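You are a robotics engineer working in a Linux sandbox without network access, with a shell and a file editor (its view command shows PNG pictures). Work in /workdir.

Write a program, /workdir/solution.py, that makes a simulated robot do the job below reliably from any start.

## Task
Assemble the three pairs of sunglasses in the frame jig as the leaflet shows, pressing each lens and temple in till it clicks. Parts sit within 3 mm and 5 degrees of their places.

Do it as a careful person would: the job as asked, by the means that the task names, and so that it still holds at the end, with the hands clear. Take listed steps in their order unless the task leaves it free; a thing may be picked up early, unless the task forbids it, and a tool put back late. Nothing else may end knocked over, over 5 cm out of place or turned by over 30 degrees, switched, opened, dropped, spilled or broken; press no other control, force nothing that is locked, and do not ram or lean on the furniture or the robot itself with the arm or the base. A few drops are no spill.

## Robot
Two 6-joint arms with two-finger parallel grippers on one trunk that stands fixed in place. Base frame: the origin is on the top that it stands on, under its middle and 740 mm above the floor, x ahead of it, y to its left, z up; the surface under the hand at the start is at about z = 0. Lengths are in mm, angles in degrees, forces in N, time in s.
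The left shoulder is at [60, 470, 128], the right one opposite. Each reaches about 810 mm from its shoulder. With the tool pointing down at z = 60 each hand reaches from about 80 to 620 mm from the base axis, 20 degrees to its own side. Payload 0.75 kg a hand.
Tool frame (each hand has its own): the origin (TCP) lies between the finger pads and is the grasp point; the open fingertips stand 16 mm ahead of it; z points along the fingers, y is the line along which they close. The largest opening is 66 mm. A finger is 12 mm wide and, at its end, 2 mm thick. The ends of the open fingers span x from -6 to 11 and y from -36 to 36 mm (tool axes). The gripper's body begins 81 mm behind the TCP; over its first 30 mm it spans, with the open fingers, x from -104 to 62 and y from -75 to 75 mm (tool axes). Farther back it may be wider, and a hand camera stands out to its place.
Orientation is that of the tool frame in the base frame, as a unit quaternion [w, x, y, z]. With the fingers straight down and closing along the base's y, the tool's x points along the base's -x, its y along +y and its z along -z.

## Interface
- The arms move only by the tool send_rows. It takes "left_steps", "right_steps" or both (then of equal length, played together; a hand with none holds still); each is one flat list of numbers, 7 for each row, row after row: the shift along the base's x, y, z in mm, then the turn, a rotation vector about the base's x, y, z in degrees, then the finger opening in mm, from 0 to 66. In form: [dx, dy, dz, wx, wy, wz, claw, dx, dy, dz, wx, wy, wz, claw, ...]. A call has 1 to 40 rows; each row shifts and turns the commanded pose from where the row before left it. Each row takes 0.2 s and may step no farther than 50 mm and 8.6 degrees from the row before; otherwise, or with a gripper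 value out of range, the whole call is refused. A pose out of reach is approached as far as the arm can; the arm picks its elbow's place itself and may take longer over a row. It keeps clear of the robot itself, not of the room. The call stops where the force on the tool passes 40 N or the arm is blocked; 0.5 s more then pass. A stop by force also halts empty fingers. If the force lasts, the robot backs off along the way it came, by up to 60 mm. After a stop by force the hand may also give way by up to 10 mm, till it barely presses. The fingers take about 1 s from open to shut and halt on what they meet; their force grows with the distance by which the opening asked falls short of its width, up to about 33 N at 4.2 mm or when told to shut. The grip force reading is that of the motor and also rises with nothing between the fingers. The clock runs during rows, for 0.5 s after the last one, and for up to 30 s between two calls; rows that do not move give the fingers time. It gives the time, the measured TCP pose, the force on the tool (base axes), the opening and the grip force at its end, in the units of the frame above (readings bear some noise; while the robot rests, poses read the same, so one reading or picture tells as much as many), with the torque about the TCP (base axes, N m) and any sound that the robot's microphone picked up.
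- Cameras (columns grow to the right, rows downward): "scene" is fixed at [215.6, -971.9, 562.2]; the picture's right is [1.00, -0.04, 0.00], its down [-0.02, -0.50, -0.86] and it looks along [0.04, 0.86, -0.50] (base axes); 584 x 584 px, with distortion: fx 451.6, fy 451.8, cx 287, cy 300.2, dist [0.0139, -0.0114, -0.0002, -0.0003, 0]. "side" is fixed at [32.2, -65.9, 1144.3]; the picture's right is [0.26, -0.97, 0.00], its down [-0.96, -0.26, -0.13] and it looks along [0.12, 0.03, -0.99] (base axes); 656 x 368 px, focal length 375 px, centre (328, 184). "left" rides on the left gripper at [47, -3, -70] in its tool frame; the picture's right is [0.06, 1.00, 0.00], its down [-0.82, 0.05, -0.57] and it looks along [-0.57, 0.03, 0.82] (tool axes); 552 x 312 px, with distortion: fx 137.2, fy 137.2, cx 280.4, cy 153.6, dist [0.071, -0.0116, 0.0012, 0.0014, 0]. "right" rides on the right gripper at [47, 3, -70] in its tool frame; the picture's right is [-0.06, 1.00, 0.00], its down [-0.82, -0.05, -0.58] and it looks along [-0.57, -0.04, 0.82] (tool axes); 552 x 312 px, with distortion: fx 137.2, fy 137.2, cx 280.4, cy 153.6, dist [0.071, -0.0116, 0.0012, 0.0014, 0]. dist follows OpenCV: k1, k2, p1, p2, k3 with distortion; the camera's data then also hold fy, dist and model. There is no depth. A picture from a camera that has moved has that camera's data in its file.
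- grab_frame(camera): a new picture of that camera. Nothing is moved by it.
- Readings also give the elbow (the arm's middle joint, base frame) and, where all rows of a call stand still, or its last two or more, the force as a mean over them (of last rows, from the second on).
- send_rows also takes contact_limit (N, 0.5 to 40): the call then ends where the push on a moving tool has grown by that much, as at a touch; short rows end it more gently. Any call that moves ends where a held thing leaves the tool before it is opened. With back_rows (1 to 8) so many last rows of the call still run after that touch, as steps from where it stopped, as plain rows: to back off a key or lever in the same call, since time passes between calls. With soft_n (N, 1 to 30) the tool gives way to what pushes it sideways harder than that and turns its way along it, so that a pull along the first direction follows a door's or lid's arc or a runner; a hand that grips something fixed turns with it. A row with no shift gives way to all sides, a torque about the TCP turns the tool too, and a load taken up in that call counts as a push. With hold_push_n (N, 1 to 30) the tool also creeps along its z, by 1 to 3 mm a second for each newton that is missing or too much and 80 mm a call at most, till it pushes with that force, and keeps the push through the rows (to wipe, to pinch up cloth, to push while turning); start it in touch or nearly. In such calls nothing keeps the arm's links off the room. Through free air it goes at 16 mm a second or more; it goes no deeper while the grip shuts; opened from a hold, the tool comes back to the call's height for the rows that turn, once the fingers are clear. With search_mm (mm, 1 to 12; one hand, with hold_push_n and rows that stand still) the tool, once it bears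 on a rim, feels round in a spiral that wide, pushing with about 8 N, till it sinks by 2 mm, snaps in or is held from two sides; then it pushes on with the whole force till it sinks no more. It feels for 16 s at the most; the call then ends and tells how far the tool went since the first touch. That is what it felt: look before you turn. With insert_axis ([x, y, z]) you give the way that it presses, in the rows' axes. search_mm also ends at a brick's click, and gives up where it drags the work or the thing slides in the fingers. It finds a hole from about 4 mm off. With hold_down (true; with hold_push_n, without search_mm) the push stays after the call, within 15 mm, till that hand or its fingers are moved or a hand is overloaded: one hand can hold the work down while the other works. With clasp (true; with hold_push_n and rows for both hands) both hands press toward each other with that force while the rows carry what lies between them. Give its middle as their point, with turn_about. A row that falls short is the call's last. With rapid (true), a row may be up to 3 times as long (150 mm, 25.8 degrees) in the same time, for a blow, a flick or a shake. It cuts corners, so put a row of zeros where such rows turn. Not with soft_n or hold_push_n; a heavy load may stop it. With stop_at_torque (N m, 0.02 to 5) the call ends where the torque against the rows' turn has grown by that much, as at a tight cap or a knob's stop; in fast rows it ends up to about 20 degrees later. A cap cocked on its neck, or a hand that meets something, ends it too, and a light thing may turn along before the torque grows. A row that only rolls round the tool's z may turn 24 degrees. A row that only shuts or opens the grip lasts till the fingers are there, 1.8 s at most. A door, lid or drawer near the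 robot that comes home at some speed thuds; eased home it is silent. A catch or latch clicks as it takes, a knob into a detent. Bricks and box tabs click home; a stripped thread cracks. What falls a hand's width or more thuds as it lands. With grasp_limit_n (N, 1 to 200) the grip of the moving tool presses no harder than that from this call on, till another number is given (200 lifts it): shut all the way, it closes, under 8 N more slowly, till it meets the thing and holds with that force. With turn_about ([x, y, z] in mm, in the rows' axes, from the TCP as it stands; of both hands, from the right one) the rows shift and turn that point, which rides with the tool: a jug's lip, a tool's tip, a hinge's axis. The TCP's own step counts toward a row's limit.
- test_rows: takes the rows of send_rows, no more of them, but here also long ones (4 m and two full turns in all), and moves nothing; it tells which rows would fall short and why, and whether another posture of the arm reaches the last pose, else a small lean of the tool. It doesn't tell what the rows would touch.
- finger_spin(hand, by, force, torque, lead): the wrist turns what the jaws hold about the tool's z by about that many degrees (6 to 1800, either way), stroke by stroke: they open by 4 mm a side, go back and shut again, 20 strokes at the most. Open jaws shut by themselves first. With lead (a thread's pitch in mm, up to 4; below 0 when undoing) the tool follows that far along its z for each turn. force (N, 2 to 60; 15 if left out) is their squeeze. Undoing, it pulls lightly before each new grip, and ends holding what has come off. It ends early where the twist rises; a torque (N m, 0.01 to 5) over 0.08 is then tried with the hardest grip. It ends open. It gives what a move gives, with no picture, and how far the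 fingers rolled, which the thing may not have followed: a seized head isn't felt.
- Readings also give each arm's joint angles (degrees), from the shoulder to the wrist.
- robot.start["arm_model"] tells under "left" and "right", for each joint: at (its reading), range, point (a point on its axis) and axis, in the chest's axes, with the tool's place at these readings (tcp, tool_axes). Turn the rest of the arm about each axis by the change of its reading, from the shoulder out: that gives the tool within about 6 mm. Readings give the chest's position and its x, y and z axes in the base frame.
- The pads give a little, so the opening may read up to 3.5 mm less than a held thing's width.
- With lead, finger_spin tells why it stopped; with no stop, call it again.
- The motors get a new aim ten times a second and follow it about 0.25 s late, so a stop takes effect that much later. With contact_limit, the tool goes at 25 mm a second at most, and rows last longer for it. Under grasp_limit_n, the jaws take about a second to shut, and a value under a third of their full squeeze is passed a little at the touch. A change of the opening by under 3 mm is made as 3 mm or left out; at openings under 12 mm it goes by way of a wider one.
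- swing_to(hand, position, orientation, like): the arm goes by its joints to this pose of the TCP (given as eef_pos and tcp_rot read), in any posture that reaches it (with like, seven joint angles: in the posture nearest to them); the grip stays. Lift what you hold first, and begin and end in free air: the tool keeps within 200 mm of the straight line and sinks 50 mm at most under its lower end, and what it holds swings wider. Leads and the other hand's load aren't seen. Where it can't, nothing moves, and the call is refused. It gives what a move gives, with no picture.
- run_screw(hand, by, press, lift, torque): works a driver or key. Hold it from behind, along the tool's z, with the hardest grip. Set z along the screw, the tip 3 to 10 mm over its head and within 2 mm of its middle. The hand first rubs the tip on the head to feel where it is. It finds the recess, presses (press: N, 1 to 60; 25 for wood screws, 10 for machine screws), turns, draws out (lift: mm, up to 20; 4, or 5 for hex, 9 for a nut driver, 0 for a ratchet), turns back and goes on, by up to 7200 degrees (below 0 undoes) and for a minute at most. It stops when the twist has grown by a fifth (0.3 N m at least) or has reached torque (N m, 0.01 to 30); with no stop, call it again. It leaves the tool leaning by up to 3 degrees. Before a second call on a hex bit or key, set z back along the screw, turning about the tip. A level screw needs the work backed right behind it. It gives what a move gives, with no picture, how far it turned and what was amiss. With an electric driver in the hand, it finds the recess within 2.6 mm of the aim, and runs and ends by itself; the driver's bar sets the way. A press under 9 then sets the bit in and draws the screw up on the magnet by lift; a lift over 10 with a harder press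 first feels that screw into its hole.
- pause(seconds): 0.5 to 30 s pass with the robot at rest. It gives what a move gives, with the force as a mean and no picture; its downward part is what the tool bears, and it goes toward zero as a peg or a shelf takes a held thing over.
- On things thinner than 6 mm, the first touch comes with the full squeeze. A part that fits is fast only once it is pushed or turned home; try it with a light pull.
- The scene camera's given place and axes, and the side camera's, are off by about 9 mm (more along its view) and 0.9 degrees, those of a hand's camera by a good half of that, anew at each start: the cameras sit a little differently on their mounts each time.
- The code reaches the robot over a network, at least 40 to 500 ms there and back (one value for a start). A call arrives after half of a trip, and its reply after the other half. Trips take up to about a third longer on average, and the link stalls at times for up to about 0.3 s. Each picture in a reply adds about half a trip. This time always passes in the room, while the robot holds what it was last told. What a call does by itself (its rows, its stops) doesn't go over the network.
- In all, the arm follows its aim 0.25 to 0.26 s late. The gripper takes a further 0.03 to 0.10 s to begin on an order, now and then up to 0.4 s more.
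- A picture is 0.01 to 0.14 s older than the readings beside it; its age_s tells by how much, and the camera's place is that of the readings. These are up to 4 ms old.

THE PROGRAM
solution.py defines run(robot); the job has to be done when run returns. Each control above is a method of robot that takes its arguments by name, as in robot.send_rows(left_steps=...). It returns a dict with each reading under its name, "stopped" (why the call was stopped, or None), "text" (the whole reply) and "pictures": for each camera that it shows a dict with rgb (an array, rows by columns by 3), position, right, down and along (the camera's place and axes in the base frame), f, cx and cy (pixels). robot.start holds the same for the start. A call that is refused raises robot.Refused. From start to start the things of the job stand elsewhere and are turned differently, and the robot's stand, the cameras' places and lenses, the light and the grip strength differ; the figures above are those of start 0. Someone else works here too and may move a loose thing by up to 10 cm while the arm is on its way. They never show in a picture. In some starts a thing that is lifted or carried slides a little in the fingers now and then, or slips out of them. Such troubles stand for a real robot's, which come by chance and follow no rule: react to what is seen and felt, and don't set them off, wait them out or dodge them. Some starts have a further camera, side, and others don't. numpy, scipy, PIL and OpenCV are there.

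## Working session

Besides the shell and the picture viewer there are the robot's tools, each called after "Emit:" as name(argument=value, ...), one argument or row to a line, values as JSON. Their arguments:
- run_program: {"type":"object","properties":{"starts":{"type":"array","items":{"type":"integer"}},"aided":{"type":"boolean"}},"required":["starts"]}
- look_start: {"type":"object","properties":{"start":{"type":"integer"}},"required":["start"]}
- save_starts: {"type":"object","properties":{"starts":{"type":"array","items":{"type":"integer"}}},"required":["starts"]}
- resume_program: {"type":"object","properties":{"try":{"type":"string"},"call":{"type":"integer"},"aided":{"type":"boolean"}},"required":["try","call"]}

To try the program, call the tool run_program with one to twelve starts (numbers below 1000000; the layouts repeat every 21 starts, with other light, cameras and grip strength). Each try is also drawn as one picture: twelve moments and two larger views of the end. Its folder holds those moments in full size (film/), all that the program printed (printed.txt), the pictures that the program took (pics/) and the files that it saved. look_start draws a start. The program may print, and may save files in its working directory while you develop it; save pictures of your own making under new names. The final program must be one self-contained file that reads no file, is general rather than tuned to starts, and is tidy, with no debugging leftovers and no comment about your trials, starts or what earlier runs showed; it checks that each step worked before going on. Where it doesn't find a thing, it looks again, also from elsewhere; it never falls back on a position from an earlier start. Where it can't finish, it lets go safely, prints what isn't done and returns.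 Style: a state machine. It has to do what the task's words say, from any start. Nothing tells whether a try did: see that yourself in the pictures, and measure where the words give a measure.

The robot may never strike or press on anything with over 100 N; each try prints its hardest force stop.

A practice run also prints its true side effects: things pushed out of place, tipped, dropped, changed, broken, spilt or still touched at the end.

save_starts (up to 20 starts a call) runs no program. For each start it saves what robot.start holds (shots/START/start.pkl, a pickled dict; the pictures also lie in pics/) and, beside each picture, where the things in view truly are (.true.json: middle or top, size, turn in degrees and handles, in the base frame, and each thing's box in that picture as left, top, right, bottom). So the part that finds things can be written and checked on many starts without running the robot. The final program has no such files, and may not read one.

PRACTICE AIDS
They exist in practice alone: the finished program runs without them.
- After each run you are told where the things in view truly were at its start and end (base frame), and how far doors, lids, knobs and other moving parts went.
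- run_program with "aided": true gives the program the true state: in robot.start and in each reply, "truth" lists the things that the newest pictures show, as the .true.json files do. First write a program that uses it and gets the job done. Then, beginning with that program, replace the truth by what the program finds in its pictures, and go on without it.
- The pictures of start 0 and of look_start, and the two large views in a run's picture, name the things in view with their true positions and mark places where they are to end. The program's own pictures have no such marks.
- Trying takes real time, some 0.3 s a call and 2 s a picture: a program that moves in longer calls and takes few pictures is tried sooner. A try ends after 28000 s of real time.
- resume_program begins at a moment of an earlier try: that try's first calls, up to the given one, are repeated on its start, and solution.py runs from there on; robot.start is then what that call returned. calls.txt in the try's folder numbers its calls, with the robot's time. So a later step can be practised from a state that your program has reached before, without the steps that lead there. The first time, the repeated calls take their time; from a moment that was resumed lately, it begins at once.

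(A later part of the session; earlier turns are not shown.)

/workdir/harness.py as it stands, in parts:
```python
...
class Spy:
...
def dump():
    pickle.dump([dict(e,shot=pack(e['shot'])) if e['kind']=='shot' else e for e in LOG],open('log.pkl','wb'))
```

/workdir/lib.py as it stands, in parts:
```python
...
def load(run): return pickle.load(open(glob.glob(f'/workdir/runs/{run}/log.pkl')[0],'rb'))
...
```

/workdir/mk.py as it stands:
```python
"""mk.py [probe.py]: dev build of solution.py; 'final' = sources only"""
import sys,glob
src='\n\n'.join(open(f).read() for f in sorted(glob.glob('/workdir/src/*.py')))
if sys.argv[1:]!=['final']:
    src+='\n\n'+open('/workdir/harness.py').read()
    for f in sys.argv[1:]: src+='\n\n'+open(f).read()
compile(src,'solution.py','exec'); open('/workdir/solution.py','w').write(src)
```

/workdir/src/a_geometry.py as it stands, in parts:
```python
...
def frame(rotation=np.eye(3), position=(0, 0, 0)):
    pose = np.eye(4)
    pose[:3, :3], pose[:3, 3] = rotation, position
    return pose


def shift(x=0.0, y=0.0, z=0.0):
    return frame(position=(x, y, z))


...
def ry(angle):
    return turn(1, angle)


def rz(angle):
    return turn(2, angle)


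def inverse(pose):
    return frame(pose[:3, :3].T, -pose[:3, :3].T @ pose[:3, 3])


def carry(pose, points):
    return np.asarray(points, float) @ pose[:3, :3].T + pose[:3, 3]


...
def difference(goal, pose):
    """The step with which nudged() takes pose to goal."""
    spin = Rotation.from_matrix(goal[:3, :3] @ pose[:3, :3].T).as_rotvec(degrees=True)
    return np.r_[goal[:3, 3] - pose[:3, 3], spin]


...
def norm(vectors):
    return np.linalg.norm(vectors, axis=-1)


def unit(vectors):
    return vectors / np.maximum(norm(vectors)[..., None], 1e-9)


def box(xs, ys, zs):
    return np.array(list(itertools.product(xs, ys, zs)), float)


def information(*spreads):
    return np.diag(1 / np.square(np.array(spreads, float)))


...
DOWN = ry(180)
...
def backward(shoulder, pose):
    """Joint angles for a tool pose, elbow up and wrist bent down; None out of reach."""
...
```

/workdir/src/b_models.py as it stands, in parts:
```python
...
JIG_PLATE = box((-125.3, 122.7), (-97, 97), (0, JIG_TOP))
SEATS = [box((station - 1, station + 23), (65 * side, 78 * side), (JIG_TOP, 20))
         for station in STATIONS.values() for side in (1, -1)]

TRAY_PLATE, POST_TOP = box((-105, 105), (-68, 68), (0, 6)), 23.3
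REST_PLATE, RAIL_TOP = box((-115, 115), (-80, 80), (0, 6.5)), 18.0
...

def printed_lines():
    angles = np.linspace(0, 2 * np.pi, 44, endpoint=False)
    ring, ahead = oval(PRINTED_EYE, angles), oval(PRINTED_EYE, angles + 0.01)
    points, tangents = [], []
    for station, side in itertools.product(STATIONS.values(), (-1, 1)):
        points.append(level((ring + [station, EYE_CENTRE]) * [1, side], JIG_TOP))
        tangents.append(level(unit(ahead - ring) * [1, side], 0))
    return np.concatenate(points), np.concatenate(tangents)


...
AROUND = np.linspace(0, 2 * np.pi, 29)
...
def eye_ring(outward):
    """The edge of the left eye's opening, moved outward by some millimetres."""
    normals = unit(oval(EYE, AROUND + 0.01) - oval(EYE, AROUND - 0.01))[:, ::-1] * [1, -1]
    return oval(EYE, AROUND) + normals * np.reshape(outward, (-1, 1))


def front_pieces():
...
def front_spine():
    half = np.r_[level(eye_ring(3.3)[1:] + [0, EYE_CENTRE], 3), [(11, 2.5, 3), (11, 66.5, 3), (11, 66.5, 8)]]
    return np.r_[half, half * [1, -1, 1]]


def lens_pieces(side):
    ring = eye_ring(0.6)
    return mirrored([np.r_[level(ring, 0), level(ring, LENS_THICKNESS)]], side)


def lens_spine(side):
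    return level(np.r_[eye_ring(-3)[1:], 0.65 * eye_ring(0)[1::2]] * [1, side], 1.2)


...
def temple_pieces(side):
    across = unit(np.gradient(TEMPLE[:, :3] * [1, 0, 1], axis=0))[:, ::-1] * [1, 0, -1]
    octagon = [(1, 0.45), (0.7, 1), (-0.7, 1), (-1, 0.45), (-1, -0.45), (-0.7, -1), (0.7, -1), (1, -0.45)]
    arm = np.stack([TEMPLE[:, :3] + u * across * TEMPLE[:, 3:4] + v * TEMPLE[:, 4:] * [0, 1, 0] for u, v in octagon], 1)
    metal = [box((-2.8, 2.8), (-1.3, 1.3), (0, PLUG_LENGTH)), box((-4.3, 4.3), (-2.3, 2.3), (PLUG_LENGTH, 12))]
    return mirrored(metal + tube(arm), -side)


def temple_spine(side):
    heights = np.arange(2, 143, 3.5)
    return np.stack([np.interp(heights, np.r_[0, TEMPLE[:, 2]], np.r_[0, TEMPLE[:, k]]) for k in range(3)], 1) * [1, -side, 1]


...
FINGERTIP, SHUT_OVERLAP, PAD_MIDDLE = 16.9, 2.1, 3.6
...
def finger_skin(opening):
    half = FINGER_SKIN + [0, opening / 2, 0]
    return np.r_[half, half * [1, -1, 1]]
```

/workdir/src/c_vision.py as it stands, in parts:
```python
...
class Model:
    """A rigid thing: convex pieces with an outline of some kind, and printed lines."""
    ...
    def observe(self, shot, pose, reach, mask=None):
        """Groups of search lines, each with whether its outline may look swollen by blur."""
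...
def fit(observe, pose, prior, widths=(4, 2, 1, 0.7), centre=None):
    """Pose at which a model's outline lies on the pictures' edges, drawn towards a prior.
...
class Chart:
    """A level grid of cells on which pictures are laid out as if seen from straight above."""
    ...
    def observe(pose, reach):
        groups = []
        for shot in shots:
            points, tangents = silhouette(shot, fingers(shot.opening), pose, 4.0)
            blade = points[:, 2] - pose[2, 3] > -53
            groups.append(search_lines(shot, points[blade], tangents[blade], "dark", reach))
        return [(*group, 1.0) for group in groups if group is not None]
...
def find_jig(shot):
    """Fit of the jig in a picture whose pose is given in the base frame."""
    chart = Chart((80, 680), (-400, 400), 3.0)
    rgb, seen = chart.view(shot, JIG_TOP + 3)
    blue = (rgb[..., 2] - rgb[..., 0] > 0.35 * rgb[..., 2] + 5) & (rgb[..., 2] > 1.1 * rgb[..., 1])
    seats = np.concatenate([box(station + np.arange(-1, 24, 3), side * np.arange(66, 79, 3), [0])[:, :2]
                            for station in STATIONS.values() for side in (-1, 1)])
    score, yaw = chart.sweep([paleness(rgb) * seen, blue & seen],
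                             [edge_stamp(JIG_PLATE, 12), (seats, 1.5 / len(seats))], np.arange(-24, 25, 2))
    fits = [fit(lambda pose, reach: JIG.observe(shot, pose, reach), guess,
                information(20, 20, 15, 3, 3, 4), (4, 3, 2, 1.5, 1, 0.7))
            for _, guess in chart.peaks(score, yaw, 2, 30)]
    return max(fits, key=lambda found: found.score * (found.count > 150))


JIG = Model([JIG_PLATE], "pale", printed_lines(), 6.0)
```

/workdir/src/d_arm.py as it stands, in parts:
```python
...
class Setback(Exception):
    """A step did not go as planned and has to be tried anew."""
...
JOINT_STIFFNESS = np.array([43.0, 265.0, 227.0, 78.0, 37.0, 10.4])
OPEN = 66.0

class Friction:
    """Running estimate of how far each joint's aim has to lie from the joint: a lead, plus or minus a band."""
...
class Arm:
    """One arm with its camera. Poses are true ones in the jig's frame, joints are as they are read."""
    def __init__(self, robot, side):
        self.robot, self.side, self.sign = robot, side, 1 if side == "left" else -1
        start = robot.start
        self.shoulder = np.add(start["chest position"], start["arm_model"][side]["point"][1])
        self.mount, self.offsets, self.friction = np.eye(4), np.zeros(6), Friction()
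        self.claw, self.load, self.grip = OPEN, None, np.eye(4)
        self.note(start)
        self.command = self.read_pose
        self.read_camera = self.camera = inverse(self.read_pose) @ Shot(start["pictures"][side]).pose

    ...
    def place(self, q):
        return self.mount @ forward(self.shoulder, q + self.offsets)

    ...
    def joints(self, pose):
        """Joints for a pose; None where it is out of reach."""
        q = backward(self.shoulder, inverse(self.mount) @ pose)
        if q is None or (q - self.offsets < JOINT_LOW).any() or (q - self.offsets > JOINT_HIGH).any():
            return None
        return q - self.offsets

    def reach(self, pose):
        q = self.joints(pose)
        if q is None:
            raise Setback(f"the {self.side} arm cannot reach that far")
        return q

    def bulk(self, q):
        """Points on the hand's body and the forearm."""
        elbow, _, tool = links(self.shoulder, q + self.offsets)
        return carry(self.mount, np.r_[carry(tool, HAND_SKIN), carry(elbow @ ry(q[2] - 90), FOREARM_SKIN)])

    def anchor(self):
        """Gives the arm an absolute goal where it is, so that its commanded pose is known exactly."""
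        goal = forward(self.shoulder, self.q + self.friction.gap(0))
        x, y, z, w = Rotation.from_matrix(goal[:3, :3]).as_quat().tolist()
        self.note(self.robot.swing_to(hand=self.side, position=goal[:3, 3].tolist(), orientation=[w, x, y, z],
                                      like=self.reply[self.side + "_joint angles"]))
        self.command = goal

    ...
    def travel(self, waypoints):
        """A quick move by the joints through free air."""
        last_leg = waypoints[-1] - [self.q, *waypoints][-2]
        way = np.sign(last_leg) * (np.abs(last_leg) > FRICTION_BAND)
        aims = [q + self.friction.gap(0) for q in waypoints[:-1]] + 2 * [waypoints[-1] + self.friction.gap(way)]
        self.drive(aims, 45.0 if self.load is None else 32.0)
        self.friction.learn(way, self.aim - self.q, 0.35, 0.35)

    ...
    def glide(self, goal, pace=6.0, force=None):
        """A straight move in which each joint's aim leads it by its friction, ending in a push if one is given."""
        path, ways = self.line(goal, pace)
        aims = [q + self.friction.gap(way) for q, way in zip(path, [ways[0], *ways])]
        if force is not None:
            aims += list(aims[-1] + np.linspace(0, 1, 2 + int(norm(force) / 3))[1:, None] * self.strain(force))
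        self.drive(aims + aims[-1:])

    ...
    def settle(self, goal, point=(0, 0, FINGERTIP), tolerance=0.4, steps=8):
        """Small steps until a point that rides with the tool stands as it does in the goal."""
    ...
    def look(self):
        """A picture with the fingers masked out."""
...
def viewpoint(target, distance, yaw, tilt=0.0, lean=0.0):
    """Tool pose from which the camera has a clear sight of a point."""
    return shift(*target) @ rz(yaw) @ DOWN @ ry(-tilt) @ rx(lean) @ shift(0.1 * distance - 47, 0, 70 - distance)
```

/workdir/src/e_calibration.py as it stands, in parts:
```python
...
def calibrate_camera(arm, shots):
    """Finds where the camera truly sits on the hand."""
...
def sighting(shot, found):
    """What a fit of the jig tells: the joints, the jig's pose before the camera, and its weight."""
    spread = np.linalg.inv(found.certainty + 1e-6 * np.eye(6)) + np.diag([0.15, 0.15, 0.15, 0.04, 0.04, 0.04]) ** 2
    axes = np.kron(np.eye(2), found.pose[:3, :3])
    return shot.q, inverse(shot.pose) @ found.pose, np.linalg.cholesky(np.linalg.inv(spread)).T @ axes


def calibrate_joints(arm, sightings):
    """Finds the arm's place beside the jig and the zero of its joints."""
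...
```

View /workdir/v/a.png

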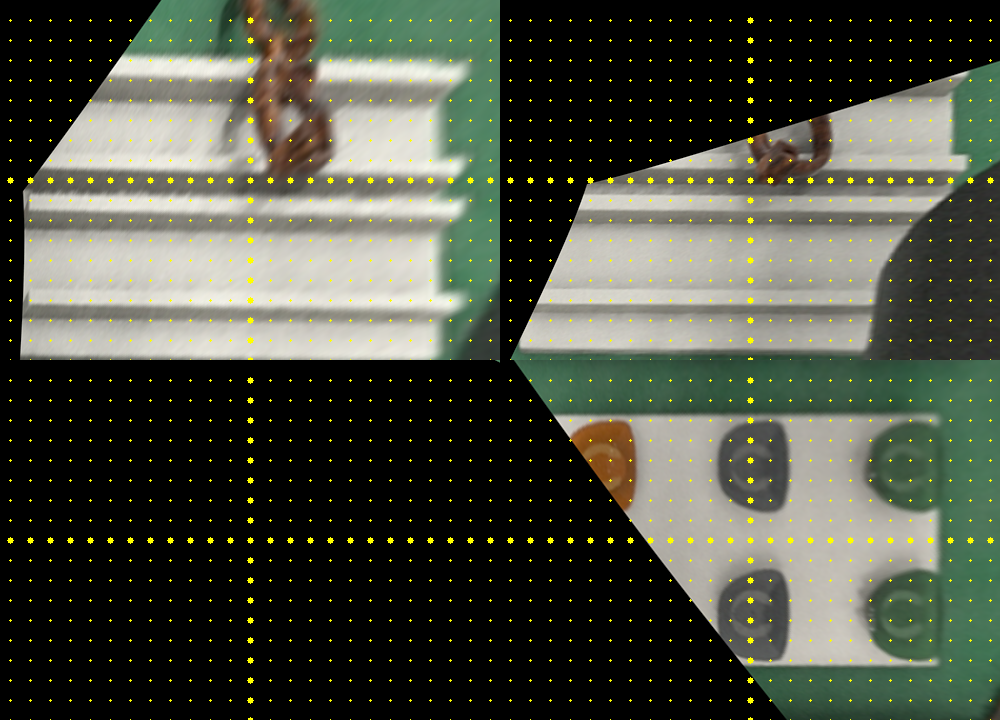

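```bash
cd /workdir; python - <<'E'
s=open('src/b_models.py').read()
a=s.index('TRAY_PLATE, POST_TOP'); b=s.index('def printed_lines')
s=s[:a]+'''POST_TOP, POSTS = 23.3, box((-76, 0, 76), (-37, 37), [0])
TRAY = [box((-105, 105), (-68, 68), (0, 6))] + [box((-10, 10), (-10, 10), (6, POST_TOP)) + post for post in POSTS]
REST = [box((-115, 115), (-80, 80), (0, 6.5))] + [box((-108, 108), (y - 3.5, y + 3.5), (6, 18)) for y in (-58, -11, 11, 58)]
HOLDER = [box((-100, 100), (-40, 40), (0, 34))]
LEAFLET, LEAFLET_LEAN = [box((0, 60), (-210, 210), (0, 290))], 22.0
TRUNK = [box((-80, 62), (-62, 62), (0, 40)), box((-80, 35), (-35, 35), (0, 700))]
PEDESTAL = [box((-200, 102), (-102, 102), (0, 14)), box((-60, 60), (-60, 60), (0, 170))]


'''+s[b:]
open('src/b_models.py','w').write(s)
E
cat > src/f_room.py <<'E'
# ---------------------------------------------------------------- the parts, and keeping clear of things

class Part:
    """A front, a lens or a temple; side is 1 for a left one and -1 for a right one."""

    def __init__(self, kind, colour, side=0, pose=None):
        self.kind, self.colour, self.pose, self.done = kind, colour, pose, False
        self.set_side(side)

    def set_side(self, side):
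        self.side = side
        if self.kind == "front":
            self.model, self.spine = Model(front_pieces()), front_spine()
        elif self.kind == "lens":
            self.model, self.spine = Model(lens_pieces(side)), lens_spine(side)
        else:
            self.model, self.spine = Model(temple_pieces(side)), temple_spine(side)

    def __str__(self):
        return f"{self.colour} pair's {('', 'left ', 'right ')[self.side]}{self.kind}"


PART_RADIUS = 3.3


class Room:
    """What stands where, and ways for the arms between it."""

    def __init__(self, arms):
        self.arms, self.parts = arms, []
        self.fixtures = {"jig": (np.eye(4), [JIG_PLATE] + SEATS)}

    def gauge(self, arm, skip=()):
        """A function that gives the distance of points from all but the arm itself and the skipped parts."""
        other = self.arms[1 - self.arms.index(arm)]
        blocks = [*self.fixtures.values(), (arm.mount, TRUNK), (other.mount @ shift(*other.shoulder[:2]), PEDESTAL),
                  (arm.mount @ shift(*arm.shoulder[:2]), PEDESTAL)]
        blocks = [(inverse(pose), np.min(pieces, 1), np.max(pieces, 1)) for pose, pieces in blocks]
        held = [each.load for each in self.arms]
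        things = [carry(part.pose, part.spine) for part in self.parts
                  if part.pose is not None and part not in skip and part not in held]
        trees = [(cKDTree(np.concatenate(things)), PART_RADIUS)] if things else []
        if other not in skip:
            trees.append((cKDTree(np.r_[other.bulk(other.q), carry(other.pose, finger_skin(other.opening))]), 25.0))

        def distance(points):
            nearest = points[:, 2]
            for into, low, high in blocks:
                local = carry(into, points)[:, None]
                beyond = np.maximum(low - local, local - high)
                nearest = np.minimum(nearest, (norm(np.maximum(beyond, 0)) + np.minimum(beyond.max(-1), 0)).min(1))
            for tree, radius in trees:
                nearest = np.minimum(nearest, tree.query(points, distance_upper_bound=radius + 30)[0] - radius)
            return nearest
        return distance

    @staticmethod
    def clearance(arm, q, distance):
        """Least distance of the arm and its load from things."""
        points = finger_skin(arm.claw if arm.load is None else arm.opening)
        if arm.load is not None:
            points = np.r_[points, carry(inverse(arm.grip), arm.load.spine)]
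        return distance(np.r_[arm.bulk(q), carry(arm.place(q), points)]).min()

    def is_free(self, arm, start, goal, distance, margin):
        """Whether a move by the joints keeps the margin, or near its ends as much as these have."""
        count = int(np.abs(goal - start) @ [10, 10, 8, 4, 4, 2.5] / 22) + 2
        ends = [self.clearance(arm, q, distance) for q in (start, goal)]
        for k in sorted(range(1, count), key=lambda k: -(k & -k)):
            needed = min(margin, ends[0] - 2 + 3 * k, ends[1] - 2 + 3 * (count - k))
            if self.clearance(arm, start + (goal - start) * k / count, distance) < max(needed, 1):
                return False
        return True

    @staticmethod
    def lifted(arm, q, height):
        """The joints with the tool higher, and drawn in as far as its reach asks for."""
        pose = arm.place(q)
        inward = unit((carry(arm.mount, arm.shoulder) - pose[:3, 3]) * [1, 1, 0])
        for draw in (0, 0.3, 0.7):
            higher = arm.joints(shift(*(height * (draw * inward + [0, 0, 1]))) @ pose)
            if higher is not None and np.abs(higher - q).max() < 15 + height / 2:
                return higher
        return q - [0, height / 8, 0, 0, 0, 0]

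    def route(self, arm, goal, skip=()):
        """Waypoints of a free way to the goal's joints."""
        distance = self.gauge(arm, skip)
        heights = sorted(itertools.product((0, 35, 80, 140, 220), repeat=2), key=sum)
        for margin, detour in itertools.product((22, 12), (False, True)):
            for first, last in heights:
                stops = [arm.q] + [self.lifted(arm, arm.q, first)] * (first > 0) + [home(arm)] * detour
                stops += [self.lifted(arm, goal, last)] * (last > 0) + [goal]
                if all(self.clearance(arm, q, distance) > margin for q in stops[1:-1]) and \
                        all(self.is_free(arm, a, b, distance, margin) for a, b in zip(stops, stops[1:])):
                    return stops[1:]
        raise Setback(f"the {arm.side} arm finds no free way")

    def go(self, arm, goal, skip=()):
        arm.travel(self.route(arm, arm.reach(goal) if goal.ndim == 2 else goal, skip))

    def park(self, arm):
        if np.abs(arm.q - home(arm)).max() > 5:
            self.go(arm, home(arm))


def home(arm):
    """Joints with the hand high up and out of the other arm's way."""
    return backward(arm.shoulder, shift(300, arm.sign * 420, 250) @ DOWN)
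E
cat > src/g_handling.py <<'E'
# ---------------------------------------------------------------- looking at parts and handling them

def fit_part(part, shots, pose, prior, widths=(4, 2.5, 1.5, 1, 0.7)):
    return fit(lambda at, reach: [g for shot in shots for g in part.model.observe(shot, at, reach)], pose, prior, widths)


def pinch(point, yaw, tilt):
    """Tool pose with the lowest corners of the fingertips level with a point, and the pads beside it."""
    rise = 5 * abs(np.sin(np.radians(tilt)))
    return shift(*point) @ shift(z=rise) @ rz(yaw) @ DOWN @ ry(-tilt) @ shift(-PAD_MIDDLE, 0, -FINGERTIP)


def temple_grip(height, slant, face=1, depth=1.6):
    """Tool pose in a temple's frame: across its width, pointing by the slant towards its plug."""
    lying = shift(z=height) @ rz(90 * face) @ ry(-90)
    return lying @ pinch((0, 0, -depth), 180, slant)
E
python - <<'E'
import sys; sys.path.insert(0,'/workdir')
from lib import *
print(temple_grip(35,30)); print(rz(90)@DOWN@ry(-60))
r=eye_ring(6.46+0.98*np.cos(AROUND)+0.28*np.cos(2*AROUND)-0.19*np.cos(3*AROUND)); print(r[[0,1,2,3,26,27,12,13,14,15,16]]); print(eye_ring(.6)[[0,1,2,3,26,27,12,13,14,15,16]])
E
```

```text
[[  0.     1.    -0.    -0.  ]
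 [  0.5   -0.     0.87 -17.34]
 [  0.87  -0.    -0.5   40.33]
 [  0.     0.     0.     1.  ]]
[[-0.   -1.    0.    0.  ]
 [-0.5   0.    0.87  0.  ]
 [-0.87  0.   -0.5   0.  ]
 [ 0.    0.    0.    1.  ]]
[[ 23.38  -0.01]
 [ 22.93   4.68]
 [ 22.63   7.38]
 [ 22.56  12.36]
 [ 22.66  -7.39]
 [ 22.94  -4.63]
 [-23.58   9.42]
 [-24.08   4.31]
 [-24.2    0.06]
 [-23.99  -4.72]
 [-22.66 -10.25]]
[[ 16.45  -0.  ]
 [ 16.09   3.63]
 [ 15.75   7.3 ]
 [ 15.8   12.14]
 [ 15.78  -7.32]
 [ 16.1   -3.63]
 [-18.44   8.68]
 [-18.77   4.16]
 [-18.85   0.01]
 [-18.71  -4.19]
 [-17.78  -8.49]]
```

```bash
cd /workdir; python - <<'E'
s=open('src/g_handling.py').read()
s=s.replace("pinch((0, 0, -depth), 180, slant)","pinch((0, 0, -depth), 0, -slant)")
open('src/g_handling.py','w').write(s)
s=open('src/c_vision.py').read()
s=s.replace('''    """Fit of the jig in a picture whose pose is given in the base frame."""
    chart = Chart((80, 680), (-400, 400), 3.0)''','''    """Fit of the jig anywhere in a picture."""
    chart = Chart((-280, 320), (-400, 400), 3.0)''')
open('src/c_vision.py','w').write(s)
s=open('src/d_arm.py').read()
s=s.replace("self.mount, self.offsets, self.friction = np.eye(4), np.zeros(6), Friction()","self.mount, self.offsets, self.friction = shift(-MID_REACH), np.zeros(6), Friction()")
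s=s.replace("OPEN = 66.0","OPEN, MID_REACH = 66.0, 350.0")
open('src/d_arm.py','w').write(s)
E
cat > p_common.py <<'E'
def start_up(robot):
    L,R=Arm(robot,'left'),Arm(robot,'right'); room=Room([L,R])
    for a in (R,L):
        a.anchor(); print('anchor',a.aim-a.q)
        shots=[a.look()]; print('cam',calibrate_camera(a,shots),difference(a.camera,a.read_camera)); a.shots=shots
    for a in (R,L):
        if a.pose[2,3]<200: a.travel([room.lifted(a,a.q,200-a.pose[2,3])])
    return room,L,R
def calibrate(room,arm):
    s=-arm.sign; shots=arm.shots; del arm.shots
    room.go(arm,viewpoint((0,0,0),330,s*60,12))
    shot=arm.look(); f=find_jig(shot); print('jig',f.score,f.count,difference(f.pose,np.eye(4)))
    S=[sighting(shot,f)]; calibrate_joints(arm,S); shots.append(shot)
    for target,d,yaw,tilt,lean,claw in (((0,0,12),210,110,18,0,45),((0,30,12),200,90,55,0,25),((30,0,12),200,45,35,0,66),((0,-20,12),200,-10,30,0,35),((-50,-30,12),190,10,0,-12,15),((-20,0,12),170,70,10,0,66)):
        q=arm.joints(viewpoint(np.multiply(target,(1,s,1)),d,s*yaw,tilt,s*lean))
        if q is None: continue
        arm.claw=claw; room.go(arm,q); shot=arm.look(); shots.append(shot)
        f=fit(lambda T,r:JIG.observe(shot,T,r),np.eye(4),information(8,8,8,2,2,2),(4,3,2,1,.7,.7))
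        if f.score>.55: S.append(sighting(shot,f))
        chi=calibrate_joints(arm,S)
    print('cam',calibrate_camera(arm,shots),difference(arm.camera,arm.read_camera),len(S),calibrate_joints(arm,S),arm.offsets,difference(inverse(arm.mount),np.eye(4)),'\n',arm.friction.state.T)
def survey(room,arm,ys):
    out=[]; arm.claw=OPEN
    for k,y in enumerate(ys):
        for x in (-110,110)[::(-1)**k]:
            poses=[viewpoint((x,y,0),280,-arm.sign*90,t) for t in (0,10,20,30)]
            q=next((q for q in map(arm.joints,poses) if q is not None),None)
            if q is None: print('skip',x,y); continue
            room.go(arm,q); out.append(arm.look()); out[-1].survey=True
    return out
def snapshot(robot,obj,name='snap'):
    pickle.dump(dict(n=robot.n,obj=to_plain(obj)),open(f'{name}_{robot.n}.pkl','wb'))
def to_plain(o,memo=None):
    memo={} if memo is None else memo
    if id(o) in memo: return memo[id(o)]
    if isinstance(o,Spy): return '<robot>'
    if type(o).__name__ in globals() and hasattr(o,'__dict__') and not callable(o):
        d=memo[id(o)]={'<class>':type(o).__name__}
        for k,v in o.__dict__.items(): d[k]=to_plain({a:b for a,b in v.items() if a!='pictures'} if k=='reply' else v,memo)
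        return d
    if isinstance(o,list): return [to_plain(v,memo) for v in o]
    if isinstance(o,tuple): return tuple(to_plain(v,memo) for v in o)
    if isinstance(o,dict): return {k:to_plain(v,memo) for k,v in o.items()}
    return o
def from_plain(o,robot,memo=None):
    memo={} if memo is None else memo
    if id(o) in memo: return memo[id(o)]
    if isinstance(o,str) and o=='<robot>': return robot
    if isinstance(o,dict) and '<class>' in o:
        c=globals()[o['<class>']]; x=memo[id(o)]=c.__new__(c)
        for k,v in o.items():
            if k!='<class>': setattr(x,k,from_plain(v,robot,memo))
        return x
    if isinstance(o,list): return [from_plain(v,robot,memo) for v in o]
    if isinstance(o,tuple): return tuple(from_plain(v,robot,memo) for v in o)
    if isinstance(o,dict): return {k:from_plain(v,robot,memo) for k,v in o.items()}
    return o
def restore(robot,path):
    d=pickle.load(open('/workdir/runs/'+path,'rb')); robot.n=d['n']; return from_plain(d['obj'],robot)
E
cat > p5.py <<'E'
def run(robot):
  robot=Spy(robot)
  try:
    room,L,R=start_up(robot)
    room.park(R); calibrate(room,L); shots=survey(room,L,(40,180,320))
    rng=np.random.default_rng(1)
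    def test(arm):
        for k in range(6):
            P=pinch((rng.uniform(-90,60),rng.uniform(-60,60),70),-arm.sign*90,rng.uniform(20,30) if k<4 else 60)
            if arm.joints(P) is None: continue
            room.go(arm,shift(0,0,20)@P); arm.glide(P); m0=difference(P,arm.pose); n=robot.n
            m=arm.settle(P); n=robot.n-n; P=shift(0,0,-6)@P; arm.glide(P,3); print('glide',m0,'settle',n,m,'down',difference(P,arm.pose))
        print(arm.friction.state.T)
    test(L)
    room.park(L); R.mount=L.mount; calibrate(room,R); shots+=survey(room,R,(-80,-210,-340,-470))
    test(R)
    snapshot(robot,(room,shots))
  finally: dump()
E
python mk.py p_common.py p5.py
```

```text
(no output)
```

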